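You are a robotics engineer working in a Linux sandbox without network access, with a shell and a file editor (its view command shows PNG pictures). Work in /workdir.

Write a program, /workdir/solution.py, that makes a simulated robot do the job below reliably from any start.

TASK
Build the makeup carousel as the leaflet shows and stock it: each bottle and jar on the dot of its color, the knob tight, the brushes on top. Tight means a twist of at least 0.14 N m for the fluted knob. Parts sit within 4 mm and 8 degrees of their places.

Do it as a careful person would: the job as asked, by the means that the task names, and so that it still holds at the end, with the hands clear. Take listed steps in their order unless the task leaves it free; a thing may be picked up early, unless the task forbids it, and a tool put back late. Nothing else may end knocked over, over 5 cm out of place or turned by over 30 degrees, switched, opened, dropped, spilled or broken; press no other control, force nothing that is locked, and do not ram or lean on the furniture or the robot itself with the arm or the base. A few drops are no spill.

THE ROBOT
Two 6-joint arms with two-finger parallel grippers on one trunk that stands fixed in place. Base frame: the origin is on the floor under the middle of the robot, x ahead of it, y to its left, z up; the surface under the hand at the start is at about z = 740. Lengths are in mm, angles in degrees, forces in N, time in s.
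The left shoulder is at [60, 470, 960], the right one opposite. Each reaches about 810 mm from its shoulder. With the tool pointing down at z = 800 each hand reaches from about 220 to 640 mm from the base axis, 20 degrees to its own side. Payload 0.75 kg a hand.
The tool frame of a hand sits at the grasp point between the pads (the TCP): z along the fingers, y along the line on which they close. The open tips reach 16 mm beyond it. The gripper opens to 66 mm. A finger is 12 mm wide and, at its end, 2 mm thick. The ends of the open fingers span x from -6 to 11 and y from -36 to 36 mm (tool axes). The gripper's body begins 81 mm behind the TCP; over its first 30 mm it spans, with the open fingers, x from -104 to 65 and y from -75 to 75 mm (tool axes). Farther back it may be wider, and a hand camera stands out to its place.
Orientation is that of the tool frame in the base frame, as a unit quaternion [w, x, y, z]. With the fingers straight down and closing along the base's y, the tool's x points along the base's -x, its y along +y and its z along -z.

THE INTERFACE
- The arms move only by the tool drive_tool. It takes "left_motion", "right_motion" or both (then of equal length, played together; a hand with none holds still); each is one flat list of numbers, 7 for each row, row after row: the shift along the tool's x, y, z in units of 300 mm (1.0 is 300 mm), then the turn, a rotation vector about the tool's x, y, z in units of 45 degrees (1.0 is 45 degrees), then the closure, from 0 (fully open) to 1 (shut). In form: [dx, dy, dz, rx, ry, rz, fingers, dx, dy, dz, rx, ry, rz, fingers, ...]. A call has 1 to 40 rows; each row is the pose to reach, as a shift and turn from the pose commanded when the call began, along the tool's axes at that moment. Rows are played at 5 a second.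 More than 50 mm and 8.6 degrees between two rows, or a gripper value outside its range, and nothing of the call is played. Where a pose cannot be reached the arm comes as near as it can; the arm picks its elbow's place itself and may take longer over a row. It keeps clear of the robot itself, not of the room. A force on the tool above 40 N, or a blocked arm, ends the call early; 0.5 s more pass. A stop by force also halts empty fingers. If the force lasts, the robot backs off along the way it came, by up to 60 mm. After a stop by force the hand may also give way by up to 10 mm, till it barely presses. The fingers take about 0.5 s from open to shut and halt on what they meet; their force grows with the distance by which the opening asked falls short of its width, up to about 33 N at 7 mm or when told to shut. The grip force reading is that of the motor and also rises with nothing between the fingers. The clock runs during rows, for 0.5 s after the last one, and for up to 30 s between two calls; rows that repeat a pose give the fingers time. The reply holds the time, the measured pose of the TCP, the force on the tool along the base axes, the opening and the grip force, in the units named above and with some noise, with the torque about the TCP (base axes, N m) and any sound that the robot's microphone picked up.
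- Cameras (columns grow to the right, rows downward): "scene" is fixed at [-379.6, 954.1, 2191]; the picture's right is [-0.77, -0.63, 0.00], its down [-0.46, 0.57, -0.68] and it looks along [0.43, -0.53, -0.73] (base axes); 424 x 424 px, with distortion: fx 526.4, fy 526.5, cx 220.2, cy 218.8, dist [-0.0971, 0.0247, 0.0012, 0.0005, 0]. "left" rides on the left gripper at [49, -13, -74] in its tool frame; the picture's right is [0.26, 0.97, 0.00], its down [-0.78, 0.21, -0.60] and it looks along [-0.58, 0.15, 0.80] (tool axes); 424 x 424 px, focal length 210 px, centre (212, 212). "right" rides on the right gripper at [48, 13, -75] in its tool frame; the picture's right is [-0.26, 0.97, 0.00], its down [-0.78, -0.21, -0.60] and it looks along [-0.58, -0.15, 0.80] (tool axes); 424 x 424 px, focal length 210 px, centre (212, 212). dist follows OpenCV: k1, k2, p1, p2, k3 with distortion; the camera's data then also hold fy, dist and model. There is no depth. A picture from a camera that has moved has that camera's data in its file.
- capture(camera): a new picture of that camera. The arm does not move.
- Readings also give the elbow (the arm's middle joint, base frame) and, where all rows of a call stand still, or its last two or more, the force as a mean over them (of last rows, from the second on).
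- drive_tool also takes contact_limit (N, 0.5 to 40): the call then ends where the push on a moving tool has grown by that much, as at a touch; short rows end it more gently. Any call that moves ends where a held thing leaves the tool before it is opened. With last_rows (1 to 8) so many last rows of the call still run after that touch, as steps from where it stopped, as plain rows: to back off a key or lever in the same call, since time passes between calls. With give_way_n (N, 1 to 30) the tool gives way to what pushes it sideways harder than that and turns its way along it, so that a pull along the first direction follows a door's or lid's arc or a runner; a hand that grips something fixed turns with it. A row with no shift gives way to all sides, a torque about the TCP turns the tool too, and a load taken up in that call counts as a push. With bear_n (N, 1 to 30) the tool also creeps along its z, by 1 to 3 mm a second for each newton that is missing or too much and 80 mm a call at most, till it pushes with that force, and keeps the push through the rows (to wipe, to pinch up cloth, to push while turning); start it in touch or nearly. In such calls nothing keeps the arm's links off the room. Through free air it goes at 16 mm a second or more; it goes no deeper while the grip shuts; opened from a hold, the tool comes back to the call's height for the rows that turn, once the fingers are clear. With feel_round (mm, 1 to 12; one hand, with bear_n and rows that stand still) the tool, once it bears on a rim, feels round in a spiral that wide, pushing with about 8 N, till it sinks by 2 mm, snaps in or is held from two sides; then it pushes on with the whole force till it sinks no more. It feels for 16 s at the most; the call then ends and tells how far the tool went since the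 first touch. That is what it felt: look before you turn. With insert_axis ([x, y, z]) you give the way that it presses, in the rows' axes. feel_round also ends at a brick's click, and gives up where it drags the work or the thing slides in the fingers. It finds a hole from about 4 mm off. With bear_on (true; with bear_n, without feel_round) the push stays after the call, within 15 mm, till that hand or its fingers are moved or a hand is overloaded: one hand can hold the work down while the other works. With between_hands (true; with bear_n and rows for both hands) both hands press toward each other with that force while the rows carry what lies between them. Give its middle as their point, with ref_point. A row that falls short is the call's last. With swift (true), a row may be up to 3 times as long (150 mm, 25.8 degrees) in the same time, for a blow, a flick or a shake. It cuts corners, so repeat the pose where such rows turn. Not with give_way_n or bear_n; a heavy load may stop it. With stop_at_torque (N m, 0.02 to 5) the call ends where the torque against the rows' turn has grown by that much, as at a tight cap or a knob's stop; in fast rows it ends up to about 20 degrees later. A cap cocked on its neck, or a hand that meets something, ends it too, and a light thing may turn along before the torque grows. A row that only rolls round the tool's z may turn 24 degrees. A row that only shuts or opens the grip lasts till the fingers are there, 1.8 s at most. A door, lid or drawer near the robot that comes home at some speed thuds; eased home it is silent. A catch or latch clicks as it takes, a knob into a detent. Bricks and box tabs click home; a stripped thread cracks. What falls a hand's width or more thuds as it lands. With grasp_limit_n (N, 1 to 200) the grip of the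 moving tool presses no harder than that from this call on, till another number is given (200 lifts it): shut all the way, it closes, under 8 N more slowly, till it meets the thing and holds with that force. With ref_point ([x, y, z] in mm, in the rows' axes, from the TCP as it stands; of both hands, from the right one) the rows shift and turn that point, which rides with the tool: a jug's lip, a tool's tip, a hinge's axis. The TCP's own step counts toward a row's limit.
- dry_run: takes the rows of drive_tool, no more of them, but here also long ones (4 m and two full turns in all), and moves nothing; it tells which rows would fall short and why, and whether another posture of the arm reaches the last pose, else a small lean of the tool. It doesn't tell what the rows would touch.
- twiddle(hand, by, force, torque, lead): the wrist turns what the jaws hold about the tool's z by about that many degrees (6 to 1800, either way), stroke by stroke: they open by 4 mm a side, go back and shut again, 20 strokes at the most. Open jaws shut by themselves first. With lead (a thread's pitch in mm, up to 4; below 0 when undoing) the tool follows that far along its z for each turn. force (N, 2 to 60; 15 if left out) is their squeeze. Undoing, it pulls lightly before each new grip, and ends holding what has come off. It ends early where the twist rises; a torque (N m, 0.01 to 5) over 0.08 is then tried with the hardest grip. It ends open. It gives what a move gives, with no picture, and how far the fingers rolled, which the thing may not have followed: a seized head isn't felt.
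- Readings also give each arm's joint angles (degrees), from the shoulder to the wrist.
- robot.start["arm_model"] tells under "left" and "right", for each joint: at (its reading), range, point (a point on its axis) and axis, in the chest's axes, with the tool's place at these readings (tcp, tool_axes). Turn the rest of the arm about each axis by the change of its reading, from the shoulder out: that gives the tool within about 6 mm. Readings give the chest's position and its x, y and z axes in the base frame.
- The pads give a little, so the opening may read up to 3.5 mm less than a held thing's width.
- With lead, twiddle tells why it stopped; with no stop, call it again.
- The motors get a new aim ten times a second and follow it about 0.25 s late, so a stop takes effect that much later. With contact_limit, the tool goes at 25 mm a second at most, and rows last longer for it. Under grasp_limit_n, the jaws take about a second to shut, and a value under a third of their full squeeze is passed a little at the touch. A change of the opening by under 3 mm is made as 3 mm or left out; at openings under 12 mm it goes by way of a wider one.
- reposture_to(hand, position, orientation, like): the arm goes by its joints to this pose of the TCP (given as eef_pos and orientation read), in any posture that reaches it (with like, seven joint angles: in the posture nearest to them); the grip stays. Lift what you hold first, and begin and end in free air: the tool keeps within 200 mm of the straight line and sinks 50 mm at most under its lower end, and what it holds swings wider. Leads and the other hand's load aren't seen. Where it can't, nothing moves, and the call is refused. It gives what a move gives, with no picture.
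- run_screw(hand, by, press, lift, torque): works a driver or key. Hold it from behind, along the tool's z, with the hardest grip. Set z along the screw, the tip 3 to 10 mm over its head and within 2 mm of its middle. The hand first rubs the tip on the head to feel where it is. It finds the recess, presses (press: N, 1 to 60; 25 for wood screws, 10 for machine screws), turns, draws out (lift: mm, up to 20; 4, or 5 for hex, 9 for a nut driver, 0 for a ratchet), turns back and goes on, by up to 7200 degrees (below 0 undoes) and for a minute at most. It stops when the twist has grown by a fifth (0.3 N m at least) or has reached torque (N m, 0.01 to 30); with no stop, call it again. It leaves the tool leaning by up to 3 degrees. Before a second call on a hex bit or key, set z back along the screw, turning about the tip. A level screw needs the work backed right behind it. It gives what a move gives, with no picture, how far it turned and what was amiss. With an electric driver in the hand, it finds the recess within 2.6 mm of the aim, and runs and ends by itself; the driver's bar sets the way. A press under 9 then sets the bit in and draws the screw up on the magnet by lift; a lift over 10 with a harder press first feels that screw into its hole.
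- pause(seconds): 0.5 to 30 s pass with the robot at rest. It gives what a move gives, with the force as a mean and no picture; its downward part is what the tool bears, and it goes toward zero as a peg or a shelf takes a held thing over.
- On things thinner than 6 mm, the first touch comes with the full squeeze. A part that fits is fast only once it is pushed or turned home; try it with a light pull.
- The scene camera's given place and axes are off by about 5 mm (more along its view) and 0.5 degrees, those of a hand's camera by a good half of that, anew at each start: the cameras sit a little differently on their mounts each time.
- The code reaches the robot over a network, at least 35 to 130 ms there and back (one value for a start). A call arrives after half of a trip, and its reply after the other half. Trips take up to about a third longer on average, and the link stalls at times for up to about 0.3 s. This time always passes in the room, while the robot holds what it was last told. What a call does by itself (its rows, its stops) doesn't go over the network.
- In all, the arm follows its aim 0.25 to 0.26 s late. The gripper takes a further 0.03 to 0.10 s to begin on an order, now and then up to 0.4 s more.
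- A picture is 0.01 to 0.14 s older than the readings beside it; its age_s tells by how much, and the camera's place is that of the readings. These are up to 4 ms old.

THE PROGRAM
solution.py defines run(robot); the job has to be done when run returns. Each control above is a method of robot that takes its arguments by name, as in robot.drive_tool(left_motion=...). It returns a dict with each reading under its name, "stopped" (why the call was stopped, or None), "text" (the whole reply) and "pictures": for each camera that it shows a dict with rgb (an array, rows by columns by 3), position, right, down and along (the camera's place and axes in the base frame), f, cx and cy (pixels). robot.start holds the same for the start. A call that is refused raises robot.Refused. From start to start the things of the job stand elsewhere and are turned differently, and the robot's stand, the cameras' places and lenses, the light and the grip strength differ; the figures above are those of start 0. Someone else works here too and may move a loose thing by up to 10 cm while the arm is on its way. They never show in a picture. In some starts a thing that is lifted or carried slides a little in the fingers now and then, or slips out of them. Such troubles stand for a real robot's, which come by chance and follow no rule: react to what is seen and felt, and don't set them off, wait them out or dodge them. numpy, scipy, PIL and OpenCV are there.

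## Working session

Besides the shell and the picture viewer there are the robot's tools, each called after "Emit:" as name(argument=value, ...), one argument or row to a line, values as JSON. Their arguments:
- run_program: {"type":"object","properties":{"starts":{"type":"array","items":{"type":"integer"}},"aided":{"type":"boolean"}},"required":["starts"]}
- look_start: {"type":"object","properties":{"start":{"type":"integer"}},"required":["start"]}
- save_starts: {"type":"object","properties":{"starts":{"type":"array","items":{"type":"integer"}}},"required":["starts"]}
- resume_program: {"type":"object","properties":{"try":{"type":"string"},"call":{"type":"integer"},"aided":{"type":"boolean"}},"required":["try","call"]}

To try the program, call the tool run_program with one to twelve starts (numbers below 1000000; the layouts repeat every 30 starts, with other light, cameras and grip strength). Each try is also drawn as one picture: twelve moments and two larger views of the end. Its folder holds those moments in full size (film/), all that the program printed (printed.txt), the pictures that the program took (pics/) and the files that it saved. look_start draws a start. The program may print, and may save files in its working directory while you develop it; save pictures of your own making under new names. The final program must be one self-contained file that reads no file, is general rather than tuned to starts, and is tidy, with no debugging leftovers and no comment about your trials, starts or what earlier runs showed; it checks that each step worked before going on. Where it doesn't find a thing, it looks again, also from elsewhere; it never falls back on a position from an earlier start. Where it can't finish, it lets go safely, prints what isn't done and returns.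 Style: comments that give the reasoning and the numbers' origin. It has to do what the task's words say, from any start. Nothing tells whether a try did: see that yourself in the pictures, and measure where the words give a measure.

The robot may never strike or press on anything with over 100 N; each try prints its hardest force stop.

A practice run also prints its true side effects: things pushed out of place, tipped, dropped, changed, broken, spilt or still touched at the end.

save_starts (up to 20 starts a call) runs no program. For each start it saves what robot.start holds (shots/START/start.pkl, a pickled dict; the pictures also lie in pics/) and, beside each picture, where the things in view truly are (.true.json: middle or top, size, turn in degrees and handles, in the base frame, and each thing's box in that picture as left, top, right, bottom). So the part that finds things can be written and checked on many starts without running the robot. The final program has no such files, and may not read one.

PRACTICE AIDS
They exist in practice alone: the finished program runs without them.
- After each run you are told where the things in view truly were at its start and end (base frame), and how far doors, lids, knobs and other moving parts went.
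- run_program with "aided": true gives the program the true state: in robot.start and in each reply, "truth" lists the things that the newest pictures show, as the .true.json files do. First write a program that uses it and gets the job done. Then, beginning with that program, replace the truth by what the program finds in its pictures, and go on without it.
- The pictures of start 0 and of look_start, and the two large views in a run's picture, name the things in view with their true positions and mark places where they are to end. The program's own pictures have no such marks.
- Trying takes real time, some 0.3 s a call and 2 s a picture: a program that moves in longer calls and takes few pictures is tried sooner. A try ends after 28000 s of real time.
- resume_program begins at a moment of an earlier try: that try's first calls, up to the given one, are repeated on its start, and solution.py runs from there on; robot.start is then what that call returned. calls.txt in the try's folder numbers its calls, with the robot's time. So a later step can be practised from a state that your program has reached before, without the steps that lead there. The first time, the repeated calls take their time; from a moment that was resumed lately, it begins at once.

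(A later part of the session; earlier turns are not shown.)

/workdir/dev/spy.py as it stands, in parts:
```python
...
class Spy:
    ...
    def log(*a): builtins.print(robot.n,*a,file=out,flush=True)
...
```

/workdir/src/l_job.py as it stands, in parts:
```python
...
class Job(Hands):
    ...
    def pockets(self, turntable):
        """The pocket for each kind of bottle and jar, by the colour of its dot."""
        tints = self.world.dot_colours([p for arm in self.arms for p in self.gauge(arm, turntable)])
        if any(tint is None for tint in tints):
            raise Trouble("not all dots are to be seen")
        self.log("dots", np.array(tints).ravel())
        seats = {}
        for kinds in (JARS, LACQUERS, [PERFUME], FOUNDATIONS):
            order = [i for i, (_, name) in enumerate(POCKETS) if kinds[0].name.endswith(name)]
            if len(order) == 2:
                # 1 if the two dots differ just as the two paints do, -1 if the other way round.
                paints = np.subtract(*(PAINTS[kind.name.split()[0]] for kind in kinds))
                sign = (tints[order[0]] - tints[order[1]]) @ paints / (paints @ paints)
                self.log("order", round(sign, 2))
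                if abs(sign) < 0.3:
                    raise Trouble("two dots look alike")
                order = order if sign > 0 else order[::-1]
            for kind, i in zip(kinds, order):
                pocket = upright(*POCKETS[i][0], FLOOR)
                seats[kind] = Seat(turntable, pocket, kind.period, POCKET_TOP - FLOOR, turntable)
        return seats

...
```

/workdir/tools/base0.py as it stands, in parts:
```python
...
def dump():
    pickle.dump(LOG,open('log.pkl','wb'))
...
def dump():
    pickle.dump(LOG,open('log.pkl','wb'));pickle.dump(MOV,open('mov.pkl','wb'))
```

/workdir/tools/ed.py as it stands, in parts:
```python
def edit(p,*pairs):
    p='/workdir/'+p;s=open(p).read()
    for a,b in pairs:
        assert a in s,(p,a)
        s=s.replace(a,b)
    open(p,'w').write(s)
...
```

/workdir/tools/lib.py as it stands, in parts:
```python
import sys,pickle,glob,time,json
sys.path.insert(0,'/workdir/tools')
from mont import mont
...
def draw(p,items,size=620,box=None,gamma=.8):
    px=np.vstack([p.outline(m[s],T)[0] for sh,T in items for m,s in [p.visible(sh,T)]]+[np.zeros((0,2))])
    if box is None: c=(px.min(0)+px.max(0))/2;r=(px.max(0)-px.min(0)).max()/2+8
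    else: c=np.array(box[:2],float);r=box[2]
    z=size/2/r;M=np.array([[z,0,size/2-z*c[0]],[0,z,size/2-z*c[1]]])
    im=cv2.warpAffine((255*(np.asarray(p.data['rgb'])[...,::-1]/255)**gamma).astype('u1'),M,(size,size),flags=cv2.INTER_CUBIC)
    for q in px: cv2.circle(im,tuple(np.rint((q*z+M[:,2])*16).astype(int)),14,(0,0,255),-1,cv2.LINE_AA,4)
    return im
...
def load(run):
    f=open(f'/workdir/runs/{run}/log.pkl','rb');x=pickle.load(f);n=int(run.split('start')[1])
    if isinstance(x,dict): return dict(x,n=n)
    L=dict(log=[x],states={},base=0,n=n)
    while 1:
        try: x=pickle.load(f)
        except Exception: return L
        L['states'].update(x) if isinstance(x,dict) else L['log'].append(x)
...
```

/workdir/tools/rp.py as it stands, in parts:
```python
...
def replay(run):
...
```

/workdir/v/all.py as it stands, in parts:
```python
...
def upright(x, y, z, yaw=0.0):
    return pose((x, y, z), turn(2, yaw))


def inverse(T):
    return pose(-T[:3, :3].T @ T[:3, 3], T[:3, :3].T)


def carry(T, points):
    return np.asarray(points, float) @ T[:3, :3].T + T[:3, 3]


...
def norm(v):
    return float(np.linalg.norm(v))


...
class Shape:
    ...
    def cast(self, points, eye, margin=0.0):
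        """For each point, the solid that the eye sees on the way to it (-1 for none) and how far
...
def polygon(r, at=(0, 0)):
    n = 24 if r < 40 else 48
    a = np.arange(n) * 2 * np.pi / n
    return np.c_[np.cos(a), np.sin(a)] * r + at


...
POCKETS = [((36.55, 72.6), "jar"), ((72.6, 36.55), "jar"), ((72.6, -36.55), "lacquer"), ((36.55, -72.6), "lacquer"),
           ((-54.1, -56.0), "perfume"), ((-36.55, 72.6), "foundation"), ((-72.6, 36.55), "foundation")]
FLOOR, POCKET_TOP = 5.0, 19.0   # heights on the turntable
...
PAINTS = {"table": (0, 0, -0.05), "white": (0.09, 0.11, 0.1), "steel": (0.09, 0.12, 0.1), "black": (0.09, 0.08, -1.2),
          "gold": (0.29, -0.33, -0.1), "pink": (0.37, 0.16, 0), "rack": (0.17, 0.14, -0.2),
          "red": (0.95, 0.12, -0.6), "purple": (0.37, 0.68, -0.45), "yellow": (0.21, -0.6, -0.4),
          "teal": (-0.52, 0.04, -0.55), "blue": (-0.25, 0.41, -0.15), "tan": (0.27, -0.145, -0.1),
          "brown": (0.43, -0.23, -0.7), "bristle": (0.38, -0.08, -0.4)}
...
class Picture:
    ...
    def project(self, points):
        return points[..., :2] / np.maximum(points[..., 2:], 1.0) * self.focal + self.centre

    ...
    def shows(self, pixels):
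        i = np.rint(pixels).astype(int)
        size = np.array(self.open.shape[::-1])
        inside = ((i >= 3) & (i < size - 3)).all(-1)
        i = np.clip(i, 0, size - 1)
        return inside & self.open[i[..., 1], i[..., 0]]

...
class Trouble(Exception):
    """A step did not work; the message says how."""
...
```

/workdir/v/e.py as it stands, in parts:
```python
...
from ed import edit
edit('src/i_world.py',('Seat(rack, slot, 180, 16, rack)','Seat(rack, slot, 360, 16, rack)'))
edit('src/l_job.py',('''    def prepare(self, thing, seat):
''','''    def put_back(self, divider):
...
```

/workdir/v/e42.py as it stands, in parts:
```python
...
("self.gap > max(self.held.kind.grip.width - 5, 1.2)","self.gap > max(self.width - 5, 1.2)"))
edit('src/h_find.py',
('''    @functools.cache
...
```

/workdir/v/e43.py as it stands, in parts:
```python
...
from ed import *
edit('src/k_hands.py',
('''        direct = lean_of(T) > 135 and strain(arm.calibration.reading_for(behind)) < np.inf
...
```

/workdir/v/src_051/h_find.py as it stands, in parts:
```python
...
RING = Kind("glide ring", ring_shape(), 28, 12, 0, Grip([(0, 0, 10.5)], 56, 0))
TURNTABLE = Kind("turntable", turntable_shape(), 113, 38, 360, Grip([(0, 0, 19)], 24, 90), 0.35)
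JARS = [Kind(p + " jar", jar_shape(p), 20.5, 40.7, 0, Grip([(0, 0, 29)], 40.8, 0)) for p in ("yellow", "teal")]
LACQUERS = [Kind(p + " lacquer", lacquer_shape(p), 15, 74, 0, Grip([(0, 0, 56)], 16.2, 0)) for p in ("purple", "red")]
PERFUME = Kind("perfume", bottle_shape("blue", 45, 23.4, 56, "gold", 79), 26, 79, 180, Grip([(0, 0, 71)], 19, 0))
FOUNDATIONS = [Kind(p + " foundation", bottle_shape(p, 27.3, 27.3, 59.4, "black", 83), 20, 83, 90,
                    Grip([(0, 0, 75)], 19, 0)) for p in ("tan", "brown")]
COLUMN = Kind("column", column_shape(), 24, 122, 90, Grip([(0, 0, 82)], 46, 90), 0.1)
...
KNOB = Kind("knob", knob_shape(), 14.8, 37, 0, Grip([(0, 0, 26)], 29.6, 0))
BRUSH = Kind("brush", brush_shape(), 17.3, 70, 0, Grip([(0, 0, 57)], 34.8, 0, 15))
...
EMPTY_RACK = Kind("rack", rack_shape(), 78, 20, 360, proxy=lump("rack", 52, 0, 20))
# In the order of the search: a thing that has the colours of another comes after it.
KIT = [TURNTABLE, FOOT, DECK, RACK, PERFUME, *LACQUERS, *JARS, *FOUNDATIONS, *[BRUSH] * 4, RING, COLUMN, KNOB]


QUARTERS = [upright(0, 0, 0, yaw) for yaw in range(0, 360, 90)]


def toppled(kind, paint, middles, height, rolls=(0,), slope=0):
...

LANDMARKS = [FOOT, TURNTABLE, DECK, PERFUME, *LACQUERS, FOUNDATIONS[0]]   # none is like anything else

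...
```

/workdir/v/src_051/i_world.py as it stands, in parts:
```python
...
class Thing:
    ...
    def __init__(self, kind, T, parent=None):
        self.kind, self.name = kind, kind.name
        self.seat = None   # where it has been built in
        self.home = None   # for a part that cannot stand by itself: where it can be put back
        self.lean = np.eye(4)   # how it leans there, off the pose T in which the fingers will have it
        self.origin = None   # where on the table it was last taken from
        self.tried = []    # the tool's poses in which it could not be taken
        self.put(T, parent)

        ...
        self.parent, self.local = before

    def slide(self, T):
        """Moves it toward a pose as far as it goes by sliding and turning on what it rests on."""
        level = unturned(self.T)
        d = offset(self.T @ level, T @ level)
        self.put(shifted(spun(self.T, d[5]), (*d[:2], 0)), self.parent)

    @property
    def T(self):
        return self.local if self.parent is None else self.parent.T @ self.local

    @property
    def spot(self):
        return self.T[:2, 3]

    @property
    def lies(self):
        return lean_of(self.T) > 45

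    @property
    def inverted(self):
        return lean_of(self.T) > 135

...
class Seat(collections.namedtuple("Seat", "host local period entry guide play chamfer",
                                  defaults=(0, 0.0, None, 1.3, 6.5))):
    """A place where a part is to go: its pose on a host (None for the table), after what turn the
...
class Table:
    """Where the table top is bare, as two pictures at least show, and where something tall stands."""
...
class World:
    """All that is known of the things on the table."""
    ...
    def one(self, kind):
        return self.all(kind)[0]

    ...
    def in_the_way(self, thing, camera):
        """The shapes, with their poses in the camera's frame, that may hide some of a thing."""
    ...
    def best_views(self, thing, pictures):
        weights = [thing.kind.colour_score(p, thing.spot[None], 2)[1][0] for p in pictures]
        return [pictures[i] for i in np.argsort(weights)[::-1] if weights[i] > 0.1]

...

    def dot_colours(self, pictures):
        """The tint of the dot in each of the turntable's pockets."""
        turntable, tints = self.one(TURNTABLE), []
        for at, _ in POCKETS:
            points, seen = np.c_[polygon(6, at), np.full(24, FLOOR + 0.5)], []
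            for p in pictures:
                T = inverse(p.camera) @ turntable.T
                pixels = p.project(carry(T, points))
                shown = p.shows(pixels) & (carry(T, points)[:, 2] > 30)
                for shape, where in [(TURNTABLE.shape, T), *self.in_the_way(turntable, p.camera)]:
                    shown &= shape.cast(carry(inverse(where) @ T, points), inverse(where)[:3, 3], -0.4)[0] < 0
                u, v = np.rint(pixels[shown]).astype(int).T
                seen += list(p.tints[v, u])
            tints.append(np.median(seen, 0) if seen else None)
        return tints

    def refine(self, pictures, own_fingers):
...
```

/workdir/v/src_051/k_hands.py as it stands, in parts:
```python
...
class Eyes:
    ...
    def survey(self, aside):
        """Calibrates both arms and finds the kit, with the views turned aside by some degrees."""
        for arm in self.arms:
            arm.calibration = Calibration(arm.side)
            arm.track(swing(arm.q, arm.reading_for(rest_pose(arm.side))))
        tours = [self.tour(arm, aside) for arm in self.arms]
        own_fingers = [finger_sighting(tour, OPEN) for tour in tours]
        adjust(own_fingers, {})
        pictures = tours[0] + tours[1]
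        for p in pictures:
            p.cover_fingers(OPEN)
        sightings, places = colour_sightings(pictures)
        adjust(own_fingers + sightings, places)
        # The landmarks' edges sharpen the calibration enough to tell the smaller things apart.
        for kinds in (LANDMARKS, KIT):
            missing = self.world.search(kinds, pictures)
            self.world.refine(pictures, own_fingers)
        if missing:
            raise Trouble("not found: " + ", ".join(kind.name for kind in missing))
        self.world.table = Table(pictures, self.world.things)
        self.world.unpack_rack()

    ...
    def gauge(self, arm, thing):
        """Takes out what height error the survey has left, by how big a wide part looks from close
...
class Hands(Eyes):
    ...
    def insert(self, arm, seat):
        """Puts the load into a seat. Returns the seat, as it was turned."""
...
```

View /workdir/v/a.png

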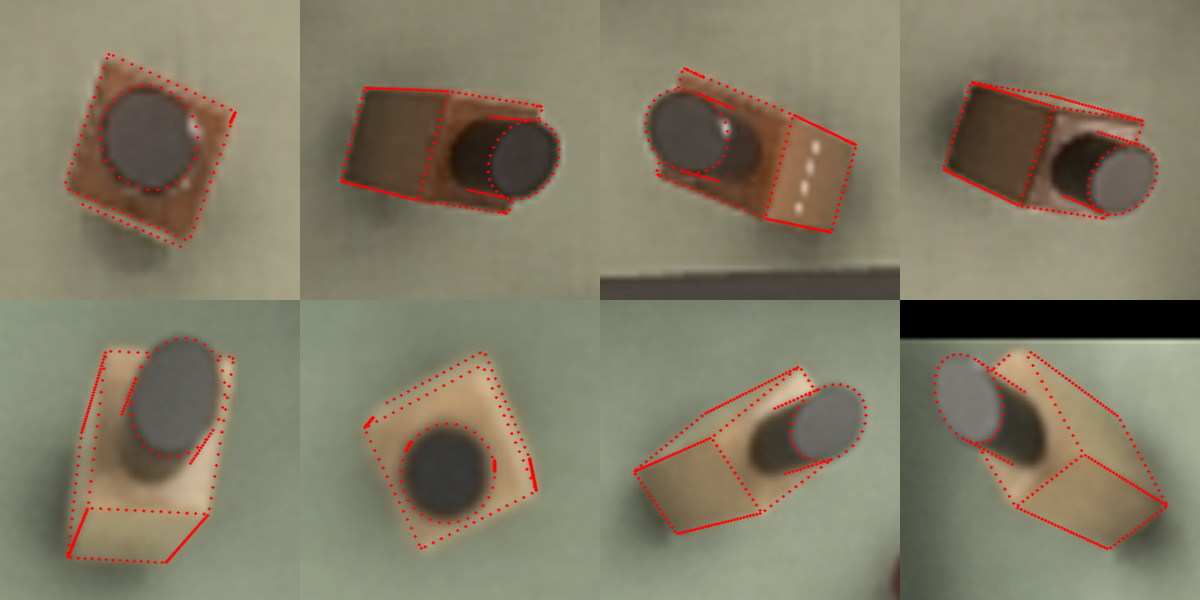

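```bash
cd /workdir; sed -n 58,92p src/c_parts.py; grep -n "def cast" -A26 src/b_shape.py; grep -n "def barrel" -A12 src/b_shape.py;  grep -n "def block" -A12 src/b_shape.py; ls runs | awk -F_ '{print $1}' | sort | uniq -c | tail -25 | tr '\n' ' '; df -h /workdir | tail -1
```

```text
    s = Shape()
    s.barrel(paint, 19.9, 3, 29)
    s.circle(19.9, 3, paint)
    s.circle(20.5, 29)
    s.barrel(None, 20.5, 29, 39.5)   # the lid's side mirrors whatever is near
    s.flank(20.5, 39.5, 19.5, 40.7)
    s.solid("steel", prism(polygon(19.5), 39.5, 40.7))
    s.circle(19.5, 40.7)
    return s


def lacquer_shape(paint):
    s = Shape()
    s.barrel(paint, 15, 1, 37)
    s.circle(15, 1, paint)
    s.circle(15, 37)
    s.solid(paint, prism(polygon(11), 37, 40))
    s.barrel("black", 8.08, 41.7, 74)
    s.circle(8.08, 41.7, "black")
    s.circle(8.08, 74)
    return s


def bottle_shape(paint, length, width, shoulder, cap, top):
    s = Shape()
    s.block(paint, rectangle(length, width), 1, shoulder)
    s.loop(rectangle(length, width), 1, paint)
    s.barrel(cap, 9.2, shoulder, top)
    s.circle(9.2, top)
    return s


def column_shape():
    s = Shape()
    s.block("white", rectangle(32, 32), 0, 102.3)
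106:    def cast(self, points, eye, margin=0.0):
107-        """For each point, the solid that the eye sees on the way to it (-1 for none) and how far
108-        that is along the way from the point (0) to the eye (1)."""
109-        which, where = np.full(len(points), -1), np.zeros(len(points))
110-        for k, (_, outer, bore) in enumerate(self.solids):
111-            near, far = crossing(outer, points, eye, -margin)
112-            i = np.flatnonzero(far > near)
113-            if bore is not None and len(i):
114-                enter, leave = crossing(bore, points[i], eye, margin)
115-                far[i] = np.where(leave < far[i], far[i], np.minimum(enter, far[i]))
116-            seen = far > np.maximum(near, where)
117-            which[seen], where[seen] = k, far[seen]
118-        return which, where
119-
120-    def hides(self, points, eye):
121-        return self.cast(points, eye, 0.2)[0] >= 0
122-
123-    def distance(self, points):
124-        """How far each point lies outside the part, at the least."""
125-        return np.min([outside(outer, points) if bore is None else
126-                       np.maximum(outside(outer, points), -outside(bore, points))
127-                       for _, outer, bore in self.solids], 0)
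128-
129-
130-def polygon(r, at=(0, 0)):
131-    n = 24 if r < 40 else 48
132-    a = np.arange(n) * 2 * np.pi / n
60:    def barrel(self, paint, r, z0, z1, at=(0, 0), bore=None):
61-        self.flank(r, z0, r, z1, paint, at)
62-        self.solid(paint, prism(polygon(r, at), z0, z1), bore and prism(polygon(bore * 1.01, at), z0 - 1, z1 + 1))
63-
64-    def block(self, paint, corners, z0, z1):
65-        self.loop(corners, z1)
66-        for c in corners:
67-            self.line((*c, z0), (*c, z1))
68-        self.solid(paint, prism(corners, z0, z1))
69-
70-    def joined(self, other, height):
71-        """This shape with the edges of another one that stands on its axis."""
72-        both = copy.copy(self)
64:    def block(self, paint, corners, z0, z1):
65-        self.loop(corners, z1)
66-        for c in corners:
67-            self.line((*c, z0), (*c, z1))
68-        self.solid(paint, prism(corners, z0, z1))
69-
70-    def joined(self, other, height):
71-        """This shape with the edges of another one that stands on its axis."""
72-        both = copy.copy(self)
73-        both.marks = np.vstack([self.marks, other.marks + np.r_[UP * height, np.zeros(6)]])
74-        both.flanks = self.flanks + [(r0, z0 + height, r1, z1 + height, *rest)
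75-                                     for r0, z0, r1, z1, *rest in other.flanks]
76-        return both
      1 027       3 028      12 029      12 030      12 031       6 032       6 033       8 034      10 035       1 036       6 037       2 038      10 039      10 040      10 041      10 042      10 043      10 044      10 045       6 046       1 047       1 048       1 049       1 050      10 051 /dev/vda        252G   22G   60G  27% /
```

```bash
cd /workdir; python3 - <<'E'
import sys;sys.path.insert(0,'tools')
from ed import edit
edit('src/i_world.py',('''    def dot_colours(self, pictures):
        """The tint of the dot in each of the turntable's pockets."""
        turntable, tints = self.one(TURNTABLE), []
        for at, _ in POCKETS:
            points, seen = np.c_[polygon(6, at), np.full(24, FLOOR + 0.5)], []
            for p in pictures:
                T = inverse(p.camera) @ turntable.T
                pixels = p.project(carry(T, points))
                shown = p.shows(pixels) & (carry(T, points)[:, 2] > 30)
                for shape, where in [(TURNTABLE.shape, T), *self.in_the_way(turntable, p.camera)]:
                    shown &= shape.cast(carry(inverse(where) @ T, points), inverse(where)[:3, 3], -0.4)[0] < 0
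                u, v = np.rint(pixels[shown]).astype(int).T
                seen += list(p.tints[v, u])
            tints.append(np.median(seen, 0) if seen else None)
        return tints
''','''    def colour_at(self, thing, points, pictures, solid=-1):
        """The tint at some points that lie on a thing, or within one of its solids."""
        seen = []
        for p in pictures:
            T = inverse(p.camera) @ thing.T
            pixels = p.project(carry(T, points))
            shown = p.shows(pixels) & (carry(T, points)[:, 2] > 30)
            shown &= thing.kind.shape.cast(points, inverse(T)[:3, 3], -0.4)[0] == solid
            for shape, where in self.in_the_way(thing, p.camera):
                shown &= shape.cast(carry(inverse(where) @ T, points), inverse(where)[:3, 3], -0.4)[0] < 0
            u, v = np.rint(pixels[shown]).astype(int).T
            seen += list(p.tints[v, u])
        if not seen:
            raise Trouble("a colour of the %s is not to be seen" % thing.name)
        return np.median(seen, 0)

    def dot_colour(self, at, pictures):
        return self.colour_at(self.one(TURNTABLE), np.c_[polygon(6, at), np.full(24, FLOOR + 0.5)], pictures)

    def body_colour(self, thing, pictures):
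        heights = np.linspace(0.2, 0.6, 4) * thing.kind.height
        points = np.vstack([np.c_[polygon(0.55 * thing.kind.radius), np.full(24, z)] for z in heights])
        return self.colour_at(thing, points, self.best_views(thing, pictures), 0)

    def tell_twins_apart(self, pictures):
        """In bright light, a brown bottle may pass for the tan one. Side by side, it cannot."""
        for kinds in TWINS:
            twins = [self.one(kind) for kind in kinds]
            for kind, thing in zip(kinds, by_paint(kinds, twins, [self.body_colour(t, pictures) for t in twins])):
                thing.kind = kind
'''),
('''        self.kind, self.name = kind, kind.name
''','''        self.kind = kind
'''),
('''    @property
    def T(self):
        return self.local if self.parent is None else self.parent.T @ self.local
''','''    @property
    def name(self):
        return self.kind.name

    @property
    def T(self):
        return self.local if self.parent is None else self.parent.T @ self.local
'''))
edit('src/h_find.py',('''# In the order of the search:''','''TWINS = [JARS, LACQUERS, FOUNDATIONS]   # pairs that differ by their paint alone
# In the order of the search:'''),
('''

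QUARTERS = [''','''

def by_paint(kinds, pair, tints):
    """A pair of things or dots that have these tints, put in the order of two kinds."""
    paints = np.subtract(*(PAINTS[kind.name.split()[0]] for kind in kinds))
    # 1 if the tints differ just as the paints do, -1 if the other way round.
    sign = np.subtract(*tints) @ paints / (paints @ paints)
    if abs(sign) < 0.3:
        raise Trouble("the colours of the %s and the %s look alike" % tuple(kind.name for kind in kinds))
    return pair if sign > 0 else pair[::-1]


QUARTERS = ['''),
('''   # none is like anything else''','''   # the easiest to find by colour'''))
edit('src/k_hands.py',('''        self.world.table = Table(pictures''','''        self.world.tell_twins_apart(pictures)
        self.world.table = Table(pictures'''))
edit('src/l_job.py',('''        tints = self.world.dot_colours([p for arm in self.arms for p in self.gauge(arm, turntable)])
        if any(tint is None for tint in tints):
            raise Trouble("not all dots are to be seen")
        self.log("dots", np.array(tints).ravel())
        seats = {}
        for kinds in (JARS, LACQUERS, [PERFUME], FOUNDATIONS):
            order = [i for i, (_, name) in enumerate(POCKETS) if kinds[0].name.endswith(name)]
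            if len(order) == 2:
                # 1 if the two dots differ just as the two paints do, -1 if the other way round.
                paints = np.subtract(*(PAINTS[kind.name.split()[0]] for kind in kinds))
                sign = (tints[order[0]] - tints[order[1]]) @ paints / (paints @ paints)
                self.log("order", round(sign, 2))
                if abs(sign) < 0.3:
                    raise Trouble("two dots look alike")
                order = order if sign > 0 else order[::-1]
            for kind, i in zip(kinds, order):
                pocket = upright(*POCKETS[i][0], FLOOR)
                seats[kind] = Seat(turntable, pocket, kind.period, POCKET_TOP - FLOOR, turntable)
''','''        pictures, seats = [p for arm in self.arms for p in self.gauge(arm, turntable)], {}
        for kinds in (JARS, LACQUERS, [PERFUME], FOUNDATIONS):
            dots = [at for at, name in POCKETS if kinds[0].name.endswith(name)]
            if kinds in TWINS:
                dots = by_paint(kinds, dots, [self.world.dot_colour(at, pictures) for at in dots])
            for kind, at in zip(kinds, dots):
                seats[kind] = Seat(turntable, upright(*at, FLOOR), kind.period, POCKET_TOP - FLOOR, turntable)
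'''))
E
grep -n "\.name = \|\.name=" src/*.py dev/spy.py
cat > v/i2.py <<'E'
import sys;sys.path.insert(0,'/workdir/tools')
import lib
from rp import *
def sign(kinds,tints):
    paints = np.subtract(*(PAINTS[kind.name.split()[0]] for kind in kinds));return np.subtract(*tints) @ paints / (paints @ paints)
real=World.tell_twins_apart
def spy(w,P):
    out=[]
    for kinds in TWINS:
        t=[w.body_colour(w.one(k),P) for k in kinds];out.append(round(float(sign(kinds,t)),2))
    w.out=(out,np.round(t,2).tolist());real(w,P)
World.tell_twins_apart=spy
for run in sys.argv[1:]:
    try:
        h,P,err=replay(run);print(run,err,getattr(h.world,'out',None),flush=True)
        pickle.dump([(t.name,t.T) for t in h.world.things],open(f'/workdir/v/rp_{run}.pkl','wb'))
        ims=[]
        for t in h.world.things:
            if t.kind in JARS+LACQUERS+FOUNDATIONS:
                ims.append((KIT.index(t.kind),draw(h.world.best_views(t,P)[1],[(t.kind.shape,inverse(h.world.best_views(t,P)[1].camera)@t.T)],80)))
        cv2.imwrite(f'/workdir/v/tw_{run}.png',np.vstack([i for _,i in sorted(ims,key=lambda x:x[0])]))
    except Exception as e: print(run,'EXC',repr(e),flush=True)
E
(python3 v/i2.py $(ls runs | grep -E "^(051|039)") > v/i2a.txt 2>&1 &) ; python3 v/i2.py $(ls runs | grep -E "^(045)") $(ls runs | grep -E "^(044)" | head -7) > v/i2b.txt 2>&1; cat v/i2a.txt v/i2b.txt
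```

```text
039_start60  ([1.15, 1.08, 0.56], [[0.25999999046325684, -0.15000000596046448, -0.2199999988079071], [0.33000001311302185, -0.14000000059604645, -0.5699999928474426]])
039_start62  ([1.18, 1.13, 1.18], [[0.25, -0.14000000059604645, -0.019999999552965164], [0.4000000059604645, -0.2199999988079071, -0.7400000095367432]])
039_start66  ([0.93, 1.06, 1.4], [[0.23999999463558197, -0.12999999523162842, 0.18000000715255737], [0.38999998569488525, -0.18000000715255737, -0.6899999976158142]])
039_start68  ([1.02, 1.05, 0.9], [[0.25999999046325684, -0.15000000596046448, -0.07999999821186066], [0.38999998569488525, -0.1899999976158142, -0.6299999952316284]])
039_start70  ([0.89, 0.96, 1.0], [[0.2800000011920929, -0.14000000059604645, -0.10999999940395355], [0.3499999940395355, -0.1599999964237213, -0.75]])
039_start71  ([0.91, 1.06, 0.81], [[0.25999999046325684, -0.14000000059604645, -0.18000000715255737], [0.3499999940395355, -0.15000000596046448, -0.6800000071525574]])
039_start80  ([1.04, 1.03, 0.9], [[0.25999999046325684, -0.12999999523162842, -0.10999999940395355], [0.4099999964237213, -0.20000000298023224, -0.6499999761581421]])
039_start82  ([1.02, 1.07, 0.95], [[0.25999999046325684, -0.15000000596046448, -0.10999999940395355], [0.3799999952316284, -0.20000000298023224, -0.6899999976158142]])
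039_start86  ([1.29, 1.1, 0.85], [[0.2800000011920929, -0.1599999964237213, -0.17000000178813934], [0.4300000071525574, -0.23000000417232513, -0.6700000166893005]])
039_start87  ([1.04, 1.11, 1.0], [[0.27000001072883606, -0.15000000596046448, -0.07999999821186066], [0.41999998688697815, -0.23999999463558197, -0.6800000071525574]])
051_start130  ([0.94, 1.02, 0.94], [[0.28999999165534973, -0.14000000059604645, -0.07000000029802322], [0.3499999940395355, -0.17000000178813934, -0.6600000262260437]])
051_start131  ([0.9, 1.04, 0.87], [[0.25, -0.12999999523162842, -0.12999999523162842], [0.3499999940395355, -0.1599999964237213, -0.6600000262260437]])
051_start132  ([1.0, 0.97, 1.06], [[0.25999999046325684, -0.14000000059604645, -0.05000000074505806], [0.4000000059604645, -0.20999999344348907, -0.6899999976158142]])
051_start133  ([1.14, 1.04, 1.21], [[0.25999999046325684, -0.14000000059604645, -0.07999999821186066], [0.41999998688697815, -0.2199999988079071, -0.8199999928474426]])
051_start134  ([1.12, 1.11, 0.96], [[0.27000001072883606, -0.12999999523162842, -0.09000000357627869], [0.4099999964237213, -0.2199999988079071, -0.6700000166893005]])
051_start135  ([0.97, 1.01, 0.84], [[0.25999999046325684, -0.12999999523162842, -0.11999999731779099], [0.38999998569488525, -0.20000000298023224, -0.6200000047683716]])
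051_start136  ([0.97, 0.99, 0.69], [[0.27000001072883606, -0.1599999964237213, -0.3100000023841858], [0.4300000071525574, -0.23000000417232513, -0.7099999785423279]])
045_start120  ([0.92, 1.02, 0.78], [[0.27000001072883606, -0.15000000596046448, -0.1899999976158142], [0.3400000035762787, -0.15000000596046448, -0.6899999976158142]])
045_start121  ([0.8, 1.09, 0.85], [[0.27000001072883606, -0.1599999964237213, -0.25], [0.33000001311302185, -0.15000000596046448, -0.7900000214576721]])
045_start122  ([1.12, 1.1, 1.06], [[0.25, -0.12999999523162842, -0.07999999821186066], [0.4000000059604645, -0.20000000298023224, -0.7300000190734863]])
045_start123  ([0.93, 0.97, 1.13], [[0.25999999046325684, -0.14000000059604645, 0.029999999329447746], [0.4300000071525574, -0.23000000417232513, -0.6600000262260437]])
045_start124  ([1.0, 1.2, 0.99], [[0.25, -0.12999999523162842, -0.029999999329447746], [0.4699999988079071, -0.30000001192092896, -0.5899999737739563]])
045_start125  ([0.95, 0.99, 1.07], [[0.27000001072883606, -0.14000000059604645, -0.09000000357627869], [0.4099999964237213, -0.20000000298023224, -0.75]])
045_start126  ([1.02, 1.06, 1.21], [[0.2800000011920929, -0.15000000596046448, -0.029999999329447746], [0.4000000059604645, -0.20999999344348907, -0.7799999713897705]])
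045_start127  ([1.03, 0.99, 0.91], [[0.25999999046325684, -0.12999999523162842, -0.14000000059604645], [0.41999998688697815, -0.25, -0.6800000071525574]])
045_start128  ([1.17, 1.11, 0.98], [[0.2800000011920929, -0.15000000596046448, -0.019999999552965164], [0.4099999964237213, -0.20999999344348907, -0.6200000047683716]])
045_start129  ([0.99, 1.03, 0.96], [[0.25999999046325684, -0.12999999523162842, -0.07999999821186066], [0.4399999976158142, -0.28999999165534973, -0.6399999856948853]])
044_start110  ([1.08, 0.99, 0.98], [[0.25, -0.14000000059604645, -0.07999999821186066], [0.4300000071525574, -0.23999999463558197, -0.6600000262260437]])
044_start111  ([1.07, 0.98, 1.03], [[0.27000001072883606, -0.14000000059604645, -0.07000000029802322], [0.41999998688697815, -0.20000000298023224, -0.699999988079071]])
044_start112  ([1.15, 1.11, 0.94], [[0.25999999046325684, -0.14000000059604645, -0.09000000357627869], [0.4000000059604645, -0.20000000298023224, -0.6600000262260437]])
044_start113  ([0.98, 1.13, 1.11], [[0.27000001072883606, -0.14000000059604645, -0.10000000149011612], [0.38999998569488525, -0.1899999976158142, -0.7900000214576721]])
044_start114  ([1.0, 1.05, 1.12], [[0.27000001072883606, -0.12999999523162842, -0.009999999776482582], [0.4300000071525574, -0.25999999046325684, -0.6800000071525574]])
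044_start115  ([0.98, 1.05, 0.88], [[0.2800000011920929, -0.15000000596046448, -0.1599999964237213], [0.38999998569488525, -0.18000000715255737, -0.7099999785423279]])
044_start116  ([1.19, 1.03, 0.79], [[0.2800000011920929, -0.1599999964237213, -0.17000000178813934], [0.4300000071525574, -0.2199999988079071, -0.6399999856948853]])
```

```bash
cd /workdir; sleep 60; tail -3 v/i2a.txt | cut -c1-60; python3 - <<'E'
import sys;sys.path.insert(0,'tools')
from ed import edit
edit('src/h_find.py',('''*JARS, *FOUNDATIONS, *[BRUSH] * 4, RING, COLUMN, KNOB]''','''*JARS, *FOUNDATIONS[::-1], *[BRUSH] * 4, RING, COLUMN, KNOB]'''))
E
grep -n "^KIT" -B2 src/h_find.py
R=($(ls runs | grep -E "^(051|045|044|043|042|041|040|039|037|035)")); n=${#R[@]}; echo $n
nohup python3 v/i2.py ${R[@]:0:$((n/2))} > v/i2c.txt 2>&1 &
nohup python3 v/i2.py ${R[@]:$((n/2))} > v/i2d.txt 2>&1 &
sleep 1
```

```text
051_start137  ([0.7, 1.0, -0.9], [[0.3799999952316284, -0.18
051_start138  ([0.99, 1.11, 1.02], [[0.2800000011920929, -0.
051_start139  ([0.99, 1.08, 1.12], [[0.25999999046325684, -0
150-TWINS = [JARS, LACQUERS, FOUNDATIONS]   # pairs that differ by their paint alone
151-# In the order of the search: a thing that has the colours of another comes after it.
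152:KIT = [TURNTABLE, FOOT, DECK, RACK, PERFUME, *LACQUERS, *JARS, *FOUNDATIONS[::-1], *[BRUSH] * 4, RING, COLUMN, KNOB]
96
```

```bash
cd /workdir; cat > v/sheet.py <<'E'
import sys,glob,numpy as np,cv2,os
run,a,b=sys.argv[1],int(sys.argv[2]),int(sys.argv[3]);size=int(sys.argv[4]) if len(sys.argv)>4 else 240
fs=sorted((f for f in glob.glob(f'/workdir/runs/{run}/pics/*.png') if 'scene' not in f),key=lambda f:int(os.path.basename(f).split('_')[0]))
fs=[f for f in fs if a<=int(os.path.basename(f).split('_')[0])<=b]
T=[]
for f in fs:
    im=cv2.resize(cv2.imread(f),(size,size),interpolation=cv2.INTER_AREA);cv2.putText(im,os.path.basename(f)[:-4],(3,14),0,.5,(0,0,255),1);T.append(im)
w=1700//size;T+=[T[0]*0]*(-len(T)%w)
cv2.imwrite('/workdir/v/a.png',np.vstack([np.hstack(T[i:i+w]) for i in range(0,len(T),w)]))
E
awk '$2>1290 && $2<1560 && $4=="capture"{printf "%s(%s) ",$1,$2}' runs/051_start131/calls.txt; python3 v/sheet.py 051_start131 700 830
```

```text
680(1294.2) 683(1301.6) 685(1305.0) 690(1318.0) 693(1325.5) 695(1329.2) 707(1353.3) 711(1385.7) 720(1409.0) 722(1413.4) 724(1417.0) 726(1421.1) 729(1427.1) 732(1436.9) 734(1440.5) 744(1462.6) 750(1469.8) 752(1471.5) 755(1475.2) 761(1494.0) 763(1497.2) 771(1514.7) 775(1519.9) 778(1522.7) 781(1526.3) 786(1539.2) 
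```

View /workdir/v/a.png

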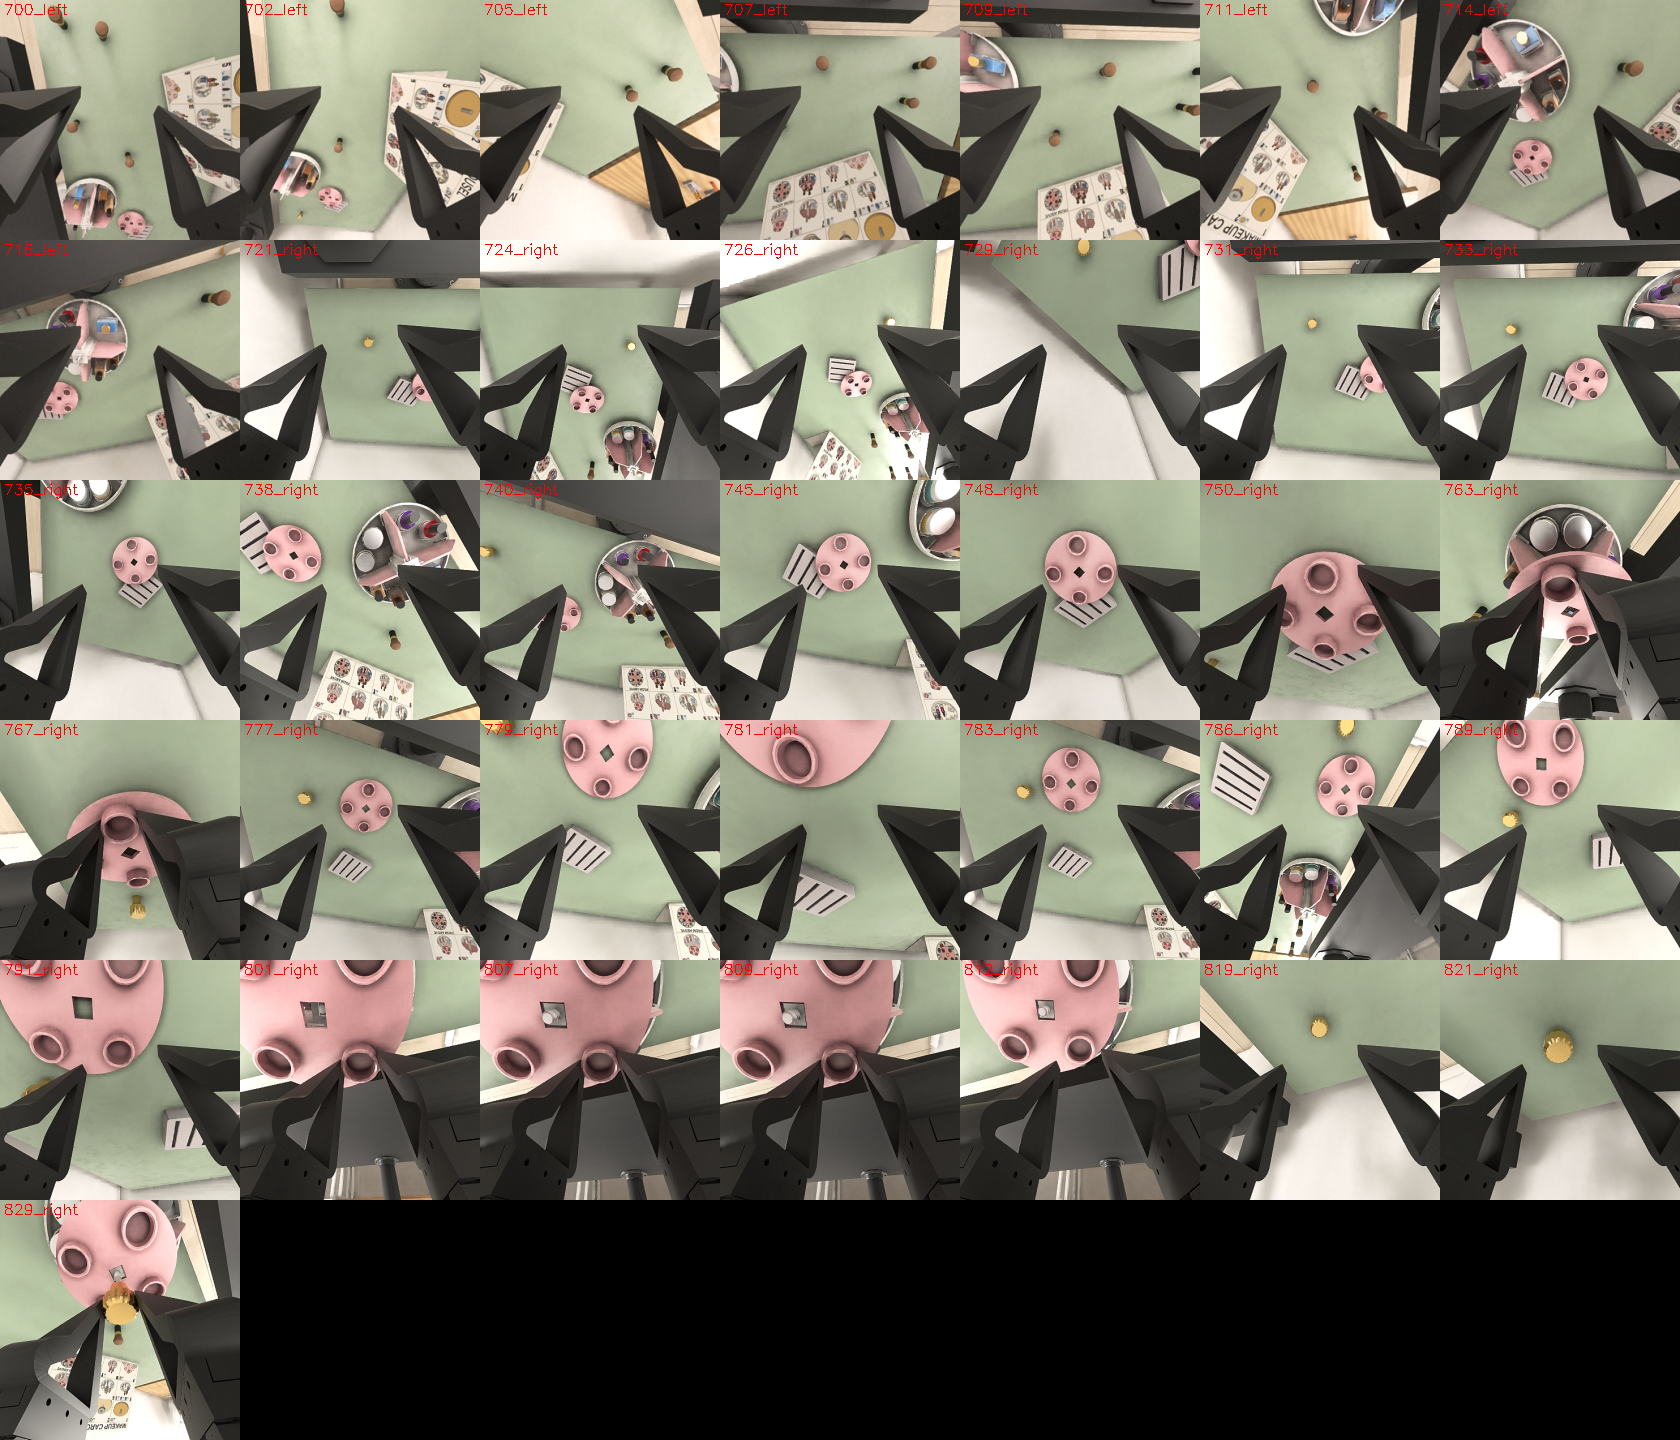

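```bash
cd /workdir; while pgrep -f v/i2.py >/dev/null; do sleep 10; done; cat v/i2c.txt v/i2d.txt | sed 's/\], \[\[.*//' | awk '{printf "%s | ", $0} NR%3==0{print ""}'
```

```text
Still running in the background as job /tmp/bash_jobs.1000/22d4d68f058b (pid 11236).
```

```bash
cat /tmp/bash_jobs.1000/22d4d68f058b/stdout | cut -c1-220; cd /workdir; python3 - <<'E'
import cv2,glob,numpy as np
fs=sorted(glob.glob('v/tw_*.png'));T=[cv2.resize(cv2.imread(f),(36,216),interpolation=cv2.INTER_AREA) for f in fs];print(len(T))
T+=[T[0]*0]*(-len(T)%48)
cv2.imwrite('v/a.png',np.vstack([np.vstack([np.hstack(T[i:i+48]),np.zeros((10,48*36,3),'u1')]) for i in range(0,len(T),48)]))
E
```

```text
035_start13  ([1.1, 1.01, 1.3 | 035_start14  ([1.2, 1.09, 0.91 | 035_start16  ([1.05, 1.02, 0.79 | 
035_start18  ([1.01, 1.04, 1.01 | 035_start19  ([1.0, 1.04, 1.07 | 035_start21  ([1.1, 1.0, 1.02 | 
035_start23  ([0.95, 1.07, 1.06 | 035_start25  ([1.04, 1.01, 0.79 | 035_start5  ([1.0, 1.0, 1.03 | 
035_start7  ([1.05, 0.92, 0.99 | 037_start0  ([1.13, 1.03, 0.7 | 037_start12  ([1.11, 1.02, 0.93 | 
037_start21  ([1.08, 1.01, 1.01 | 037_start28  ([0.93, 0.93, 1.09 | 037_start3  ([0.89, 0.94, 1.1 | 
037_start8  ([1.08, 1.1, 0.87 | 039_start60  ([1.15, 1.08, 0.56 | 039_start62  ([1.18, 1.13, 1.18 | 
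039_start66  ([0.93, 1.06, 1.4 | 039_start68  ([1.02, 1.05, 0.9 | 039_start70  ([0.89, 0.96, 1.0 | 
039_start71  ([0.91, 1.06, 0.81 | 039_start80  ([1.04, 1.03, 0.9 | 039_start82  ([1.02, 1.07, 0.95 | 
039_start86  ([1.29, 1.1, 0.85 | 039_start87  ([1.04, 1.11, 1.0 | 040_start61  ([0.81, 1.05, 0.8 | 
040_start64  ([1.06, 1.09, 0.89 | 040_start69  ([1.03, 1.03, 0.97 | 040_start72  ([1.06, 0.98, 0.97 | 
040_start75  ([1.04, 1.06, 0.95 | 040_start77  ([0.77, 1.08, 0.89 | 040_start84  ([0.92, 1.06, 0.86 | 
040_start88  ([1.15, 0.98, 1.22 | 040_start89  ([1.1, 0.96, 1.21 | 040_start98  ([0.99, 1.02, 0.92 | 
041_start61  ([0.85, 1.05, 0.88 | 041_start64  ([1.03, 1.1, 0.9 | 041_start69  ([1.05, 1.04, 1.0 | 
041_start72  ([1.02, 0.96, 0.98 | 041_start75  ([1.06, 1.05, 0.96 | 041_start77  ([0.73, 1.05, 0.95 | 
041_start84  ([0.88, 1.07, 0.84 | 041_start88  ([1.13, 0.99, 1.24 | 041_start89  ([1.1, 0.96, 1.22 | 
041_start98  ([1.01, 1.04, 0.9 | 042_start31  ([0.82, 1.05, 0.75 | 042_start36  ([0.98, 1.07, 1.41 | 
042_start38  ([1.23, 1.14, 0.91 | 042_start43  ([1.07, 0.96, 1.16 | 042_start46  ([0.97, 1.04, 0.64 | 
042_start49  ([1.0, 1.06, 1.16 | 042_start50  ([1.19, 1.03, 0.99 | 042_start52  ([1.08, 1.06, 1.02 | 
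042_start57  ([1.05, 1.04, 1.01 | 042_start58  ([1.15, 0.94, 1.19 | 043_start100  ([0.93, 0.96, 0.96 | 
043_start101  ([0.91, 1.09, 0.82 | 043_start102  ([1.18, 1.0, 1.08 | 043_start103  ([1.08, 1.01, -1.21 | 
043_start104  ([1.12, 1.09, 0.91 | 043_start105  ([0.94, 1.01, 1.05 | 043_start106  ([1.06, 1.03, 0.65 | 
043_start107  ([0.74, 1.01, 0.89 | 043_start108  ([0.96, 1.02, 1.04 | 043_start109  ([1.07, 1.11, 1.03 | 
044_start110  ([1.08, 0.99, 0.98 | 044_start111  ([1.07, 0.98, 1.03 | 044_start112  ([1.15, 1.11, 0.94 | 
044_start113  ([0.98, 1.13, -1.11 | 044_start114  ([1.0, 1.05, 1.12 | 044_start115  ([0.98, 1.05, 0.88 | 
044_start116  ([1.19, 1.03, 0.79 | 044_start117  ([1.0, 1.1, 1.01 | 044_start118  ([1.2, 1.03, 1.19 | 
044_start119  ([1.13, 0.95, 1.21 | 045_start120  ([0.92, 1.02, 0.78 | 045_start121  ([0.8, 1.09, 0.85 | 
045_start122  ([1.12, 1.1, 1.06 | 045_start123  ([0.93, 0.97, 1.13 | 045_start124  ([1.0, 1.2, 0.99 | 
045_start125  ([0.95, 0.99, 1.07 | 045_start126  ([1.02, 1.06, 1.21 | 045_start127  ([1.03, 0.99, 0.91 | 
045_start128  ([1.17, 1.11, 0.98 | 045_start129  ([0.99, 1.03, 0.96 | 051_start130  ([0.94, 1.02, 0.94 | 
051_start131  ([0.9, 1.04, 0.87 | 051_start132  ([1.0, 0.97, 1.06 | 051_start133  ([1.14, 1.04, 1.21 | 
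051_start134  ([1.12, 1.11, 0.96 | 051_start135  ([0.97, 1.01, 0.84 | 051_start136  ([0.97, 0.99, 0.69 | 
051_start137  ([0.7, 1.0, 0.9 | 051_start138  ([0.99, 1.11, 1.02 | 051_start139  ([0.99, 1.08, 1.12 | 
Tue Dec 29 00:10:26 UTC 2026
96
```

View /workdir/v/a.png

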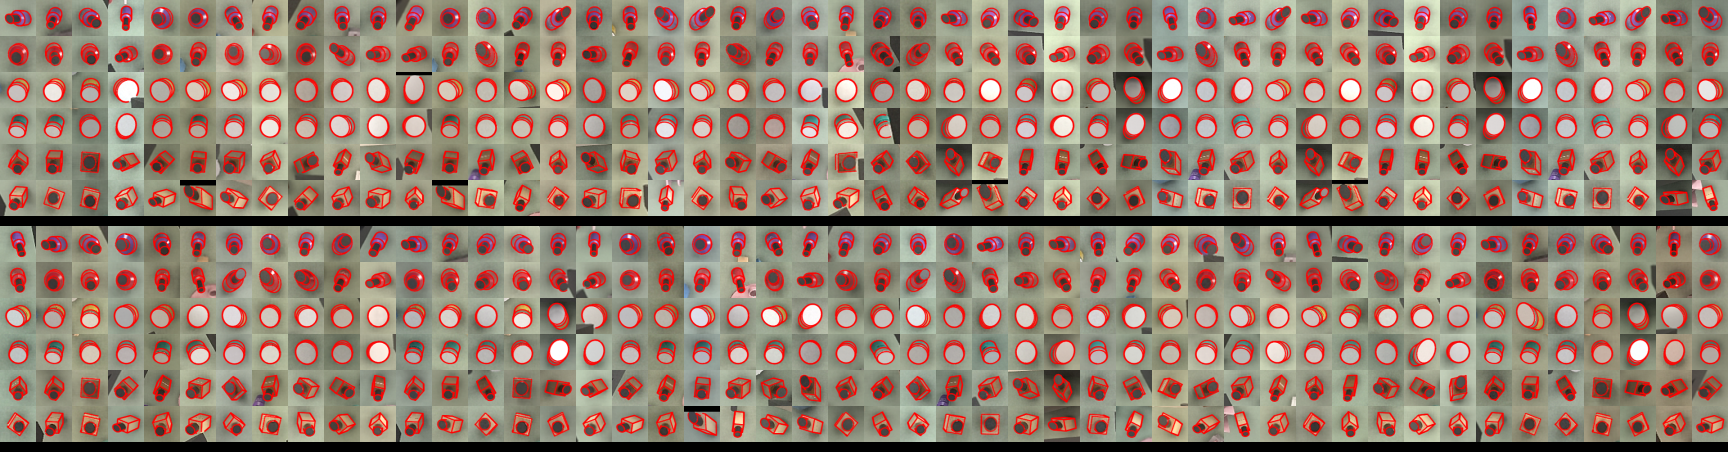

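```bash
cd /workdir; ls shots/17 shots/17/pics; python3 - <<'E'
import glob,json,pickle,numpy as np,collections
NAMES={'foot':'carousel foot','ring':'glide ring','turntable':'big turntable','deck':'top deck','column':'grooved column','perfume':'perfume bottle','jar':'balm jar','lacquer':'nail lacquer','foundation':'foundation bottle','brush':'kabuki brush','divider':'divider'}
cnt=collections.Counter();worst=0
for f in sorted(glob.glob('v/rp_*.pkl')):
    n=int(f.split('start')[1][:-4])%30;W=pickle.load(open(f,'rb'))
    lists=[json.load(open(g)) for g in glob.glob(f'shots/{n}/pics/*.true.json')]
    lists=[l if isinstance(l,list) else l['things'] for l in lists]
    for key in('jar','lacquer','foundation'):
        l=next(([t for t in l if t['name']==NAMES[key]] for l in lists if sum(t['name']==NAMES[key] for t in l)==2),None)
        if not l: cnt[key,'n/a']+=1;continue
        mine=[(nm,T) for nm,T in W if nm.endswith(key)]
        o=tuple(min(mine,key=lambda m:np.linalg.norm(m[1][:2,3]-t['centre'][:2]))[0] for t in l);cnt[o]+=1
    for l in lists:
        for t in l:
            c=[np.linalg.norm(T[:2,3]-t['centre'][:2]) for nm,T in W if NAMES.get(nm.split()[-1])==t['name']]
            if c and min(c)>25: print(f,t['name'],round(min(c)))
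print(cnt)
E
```

```text
shots/17:
pics
start.pkl

shots/17/pics:
000_left.json
000_left.png
000_left.true.json
000_right.json
000_right.png
000_right.true.json
000_scene.json
000_scene.png
000_scene.true.json
Counter({('teal jar', 'yellow jar'): 96, ('red lacquer', 'purple lacquer'): 96, ('tan foundation', 'brown foundation'): 93, ('foundation', 'n/a'): 3})
```

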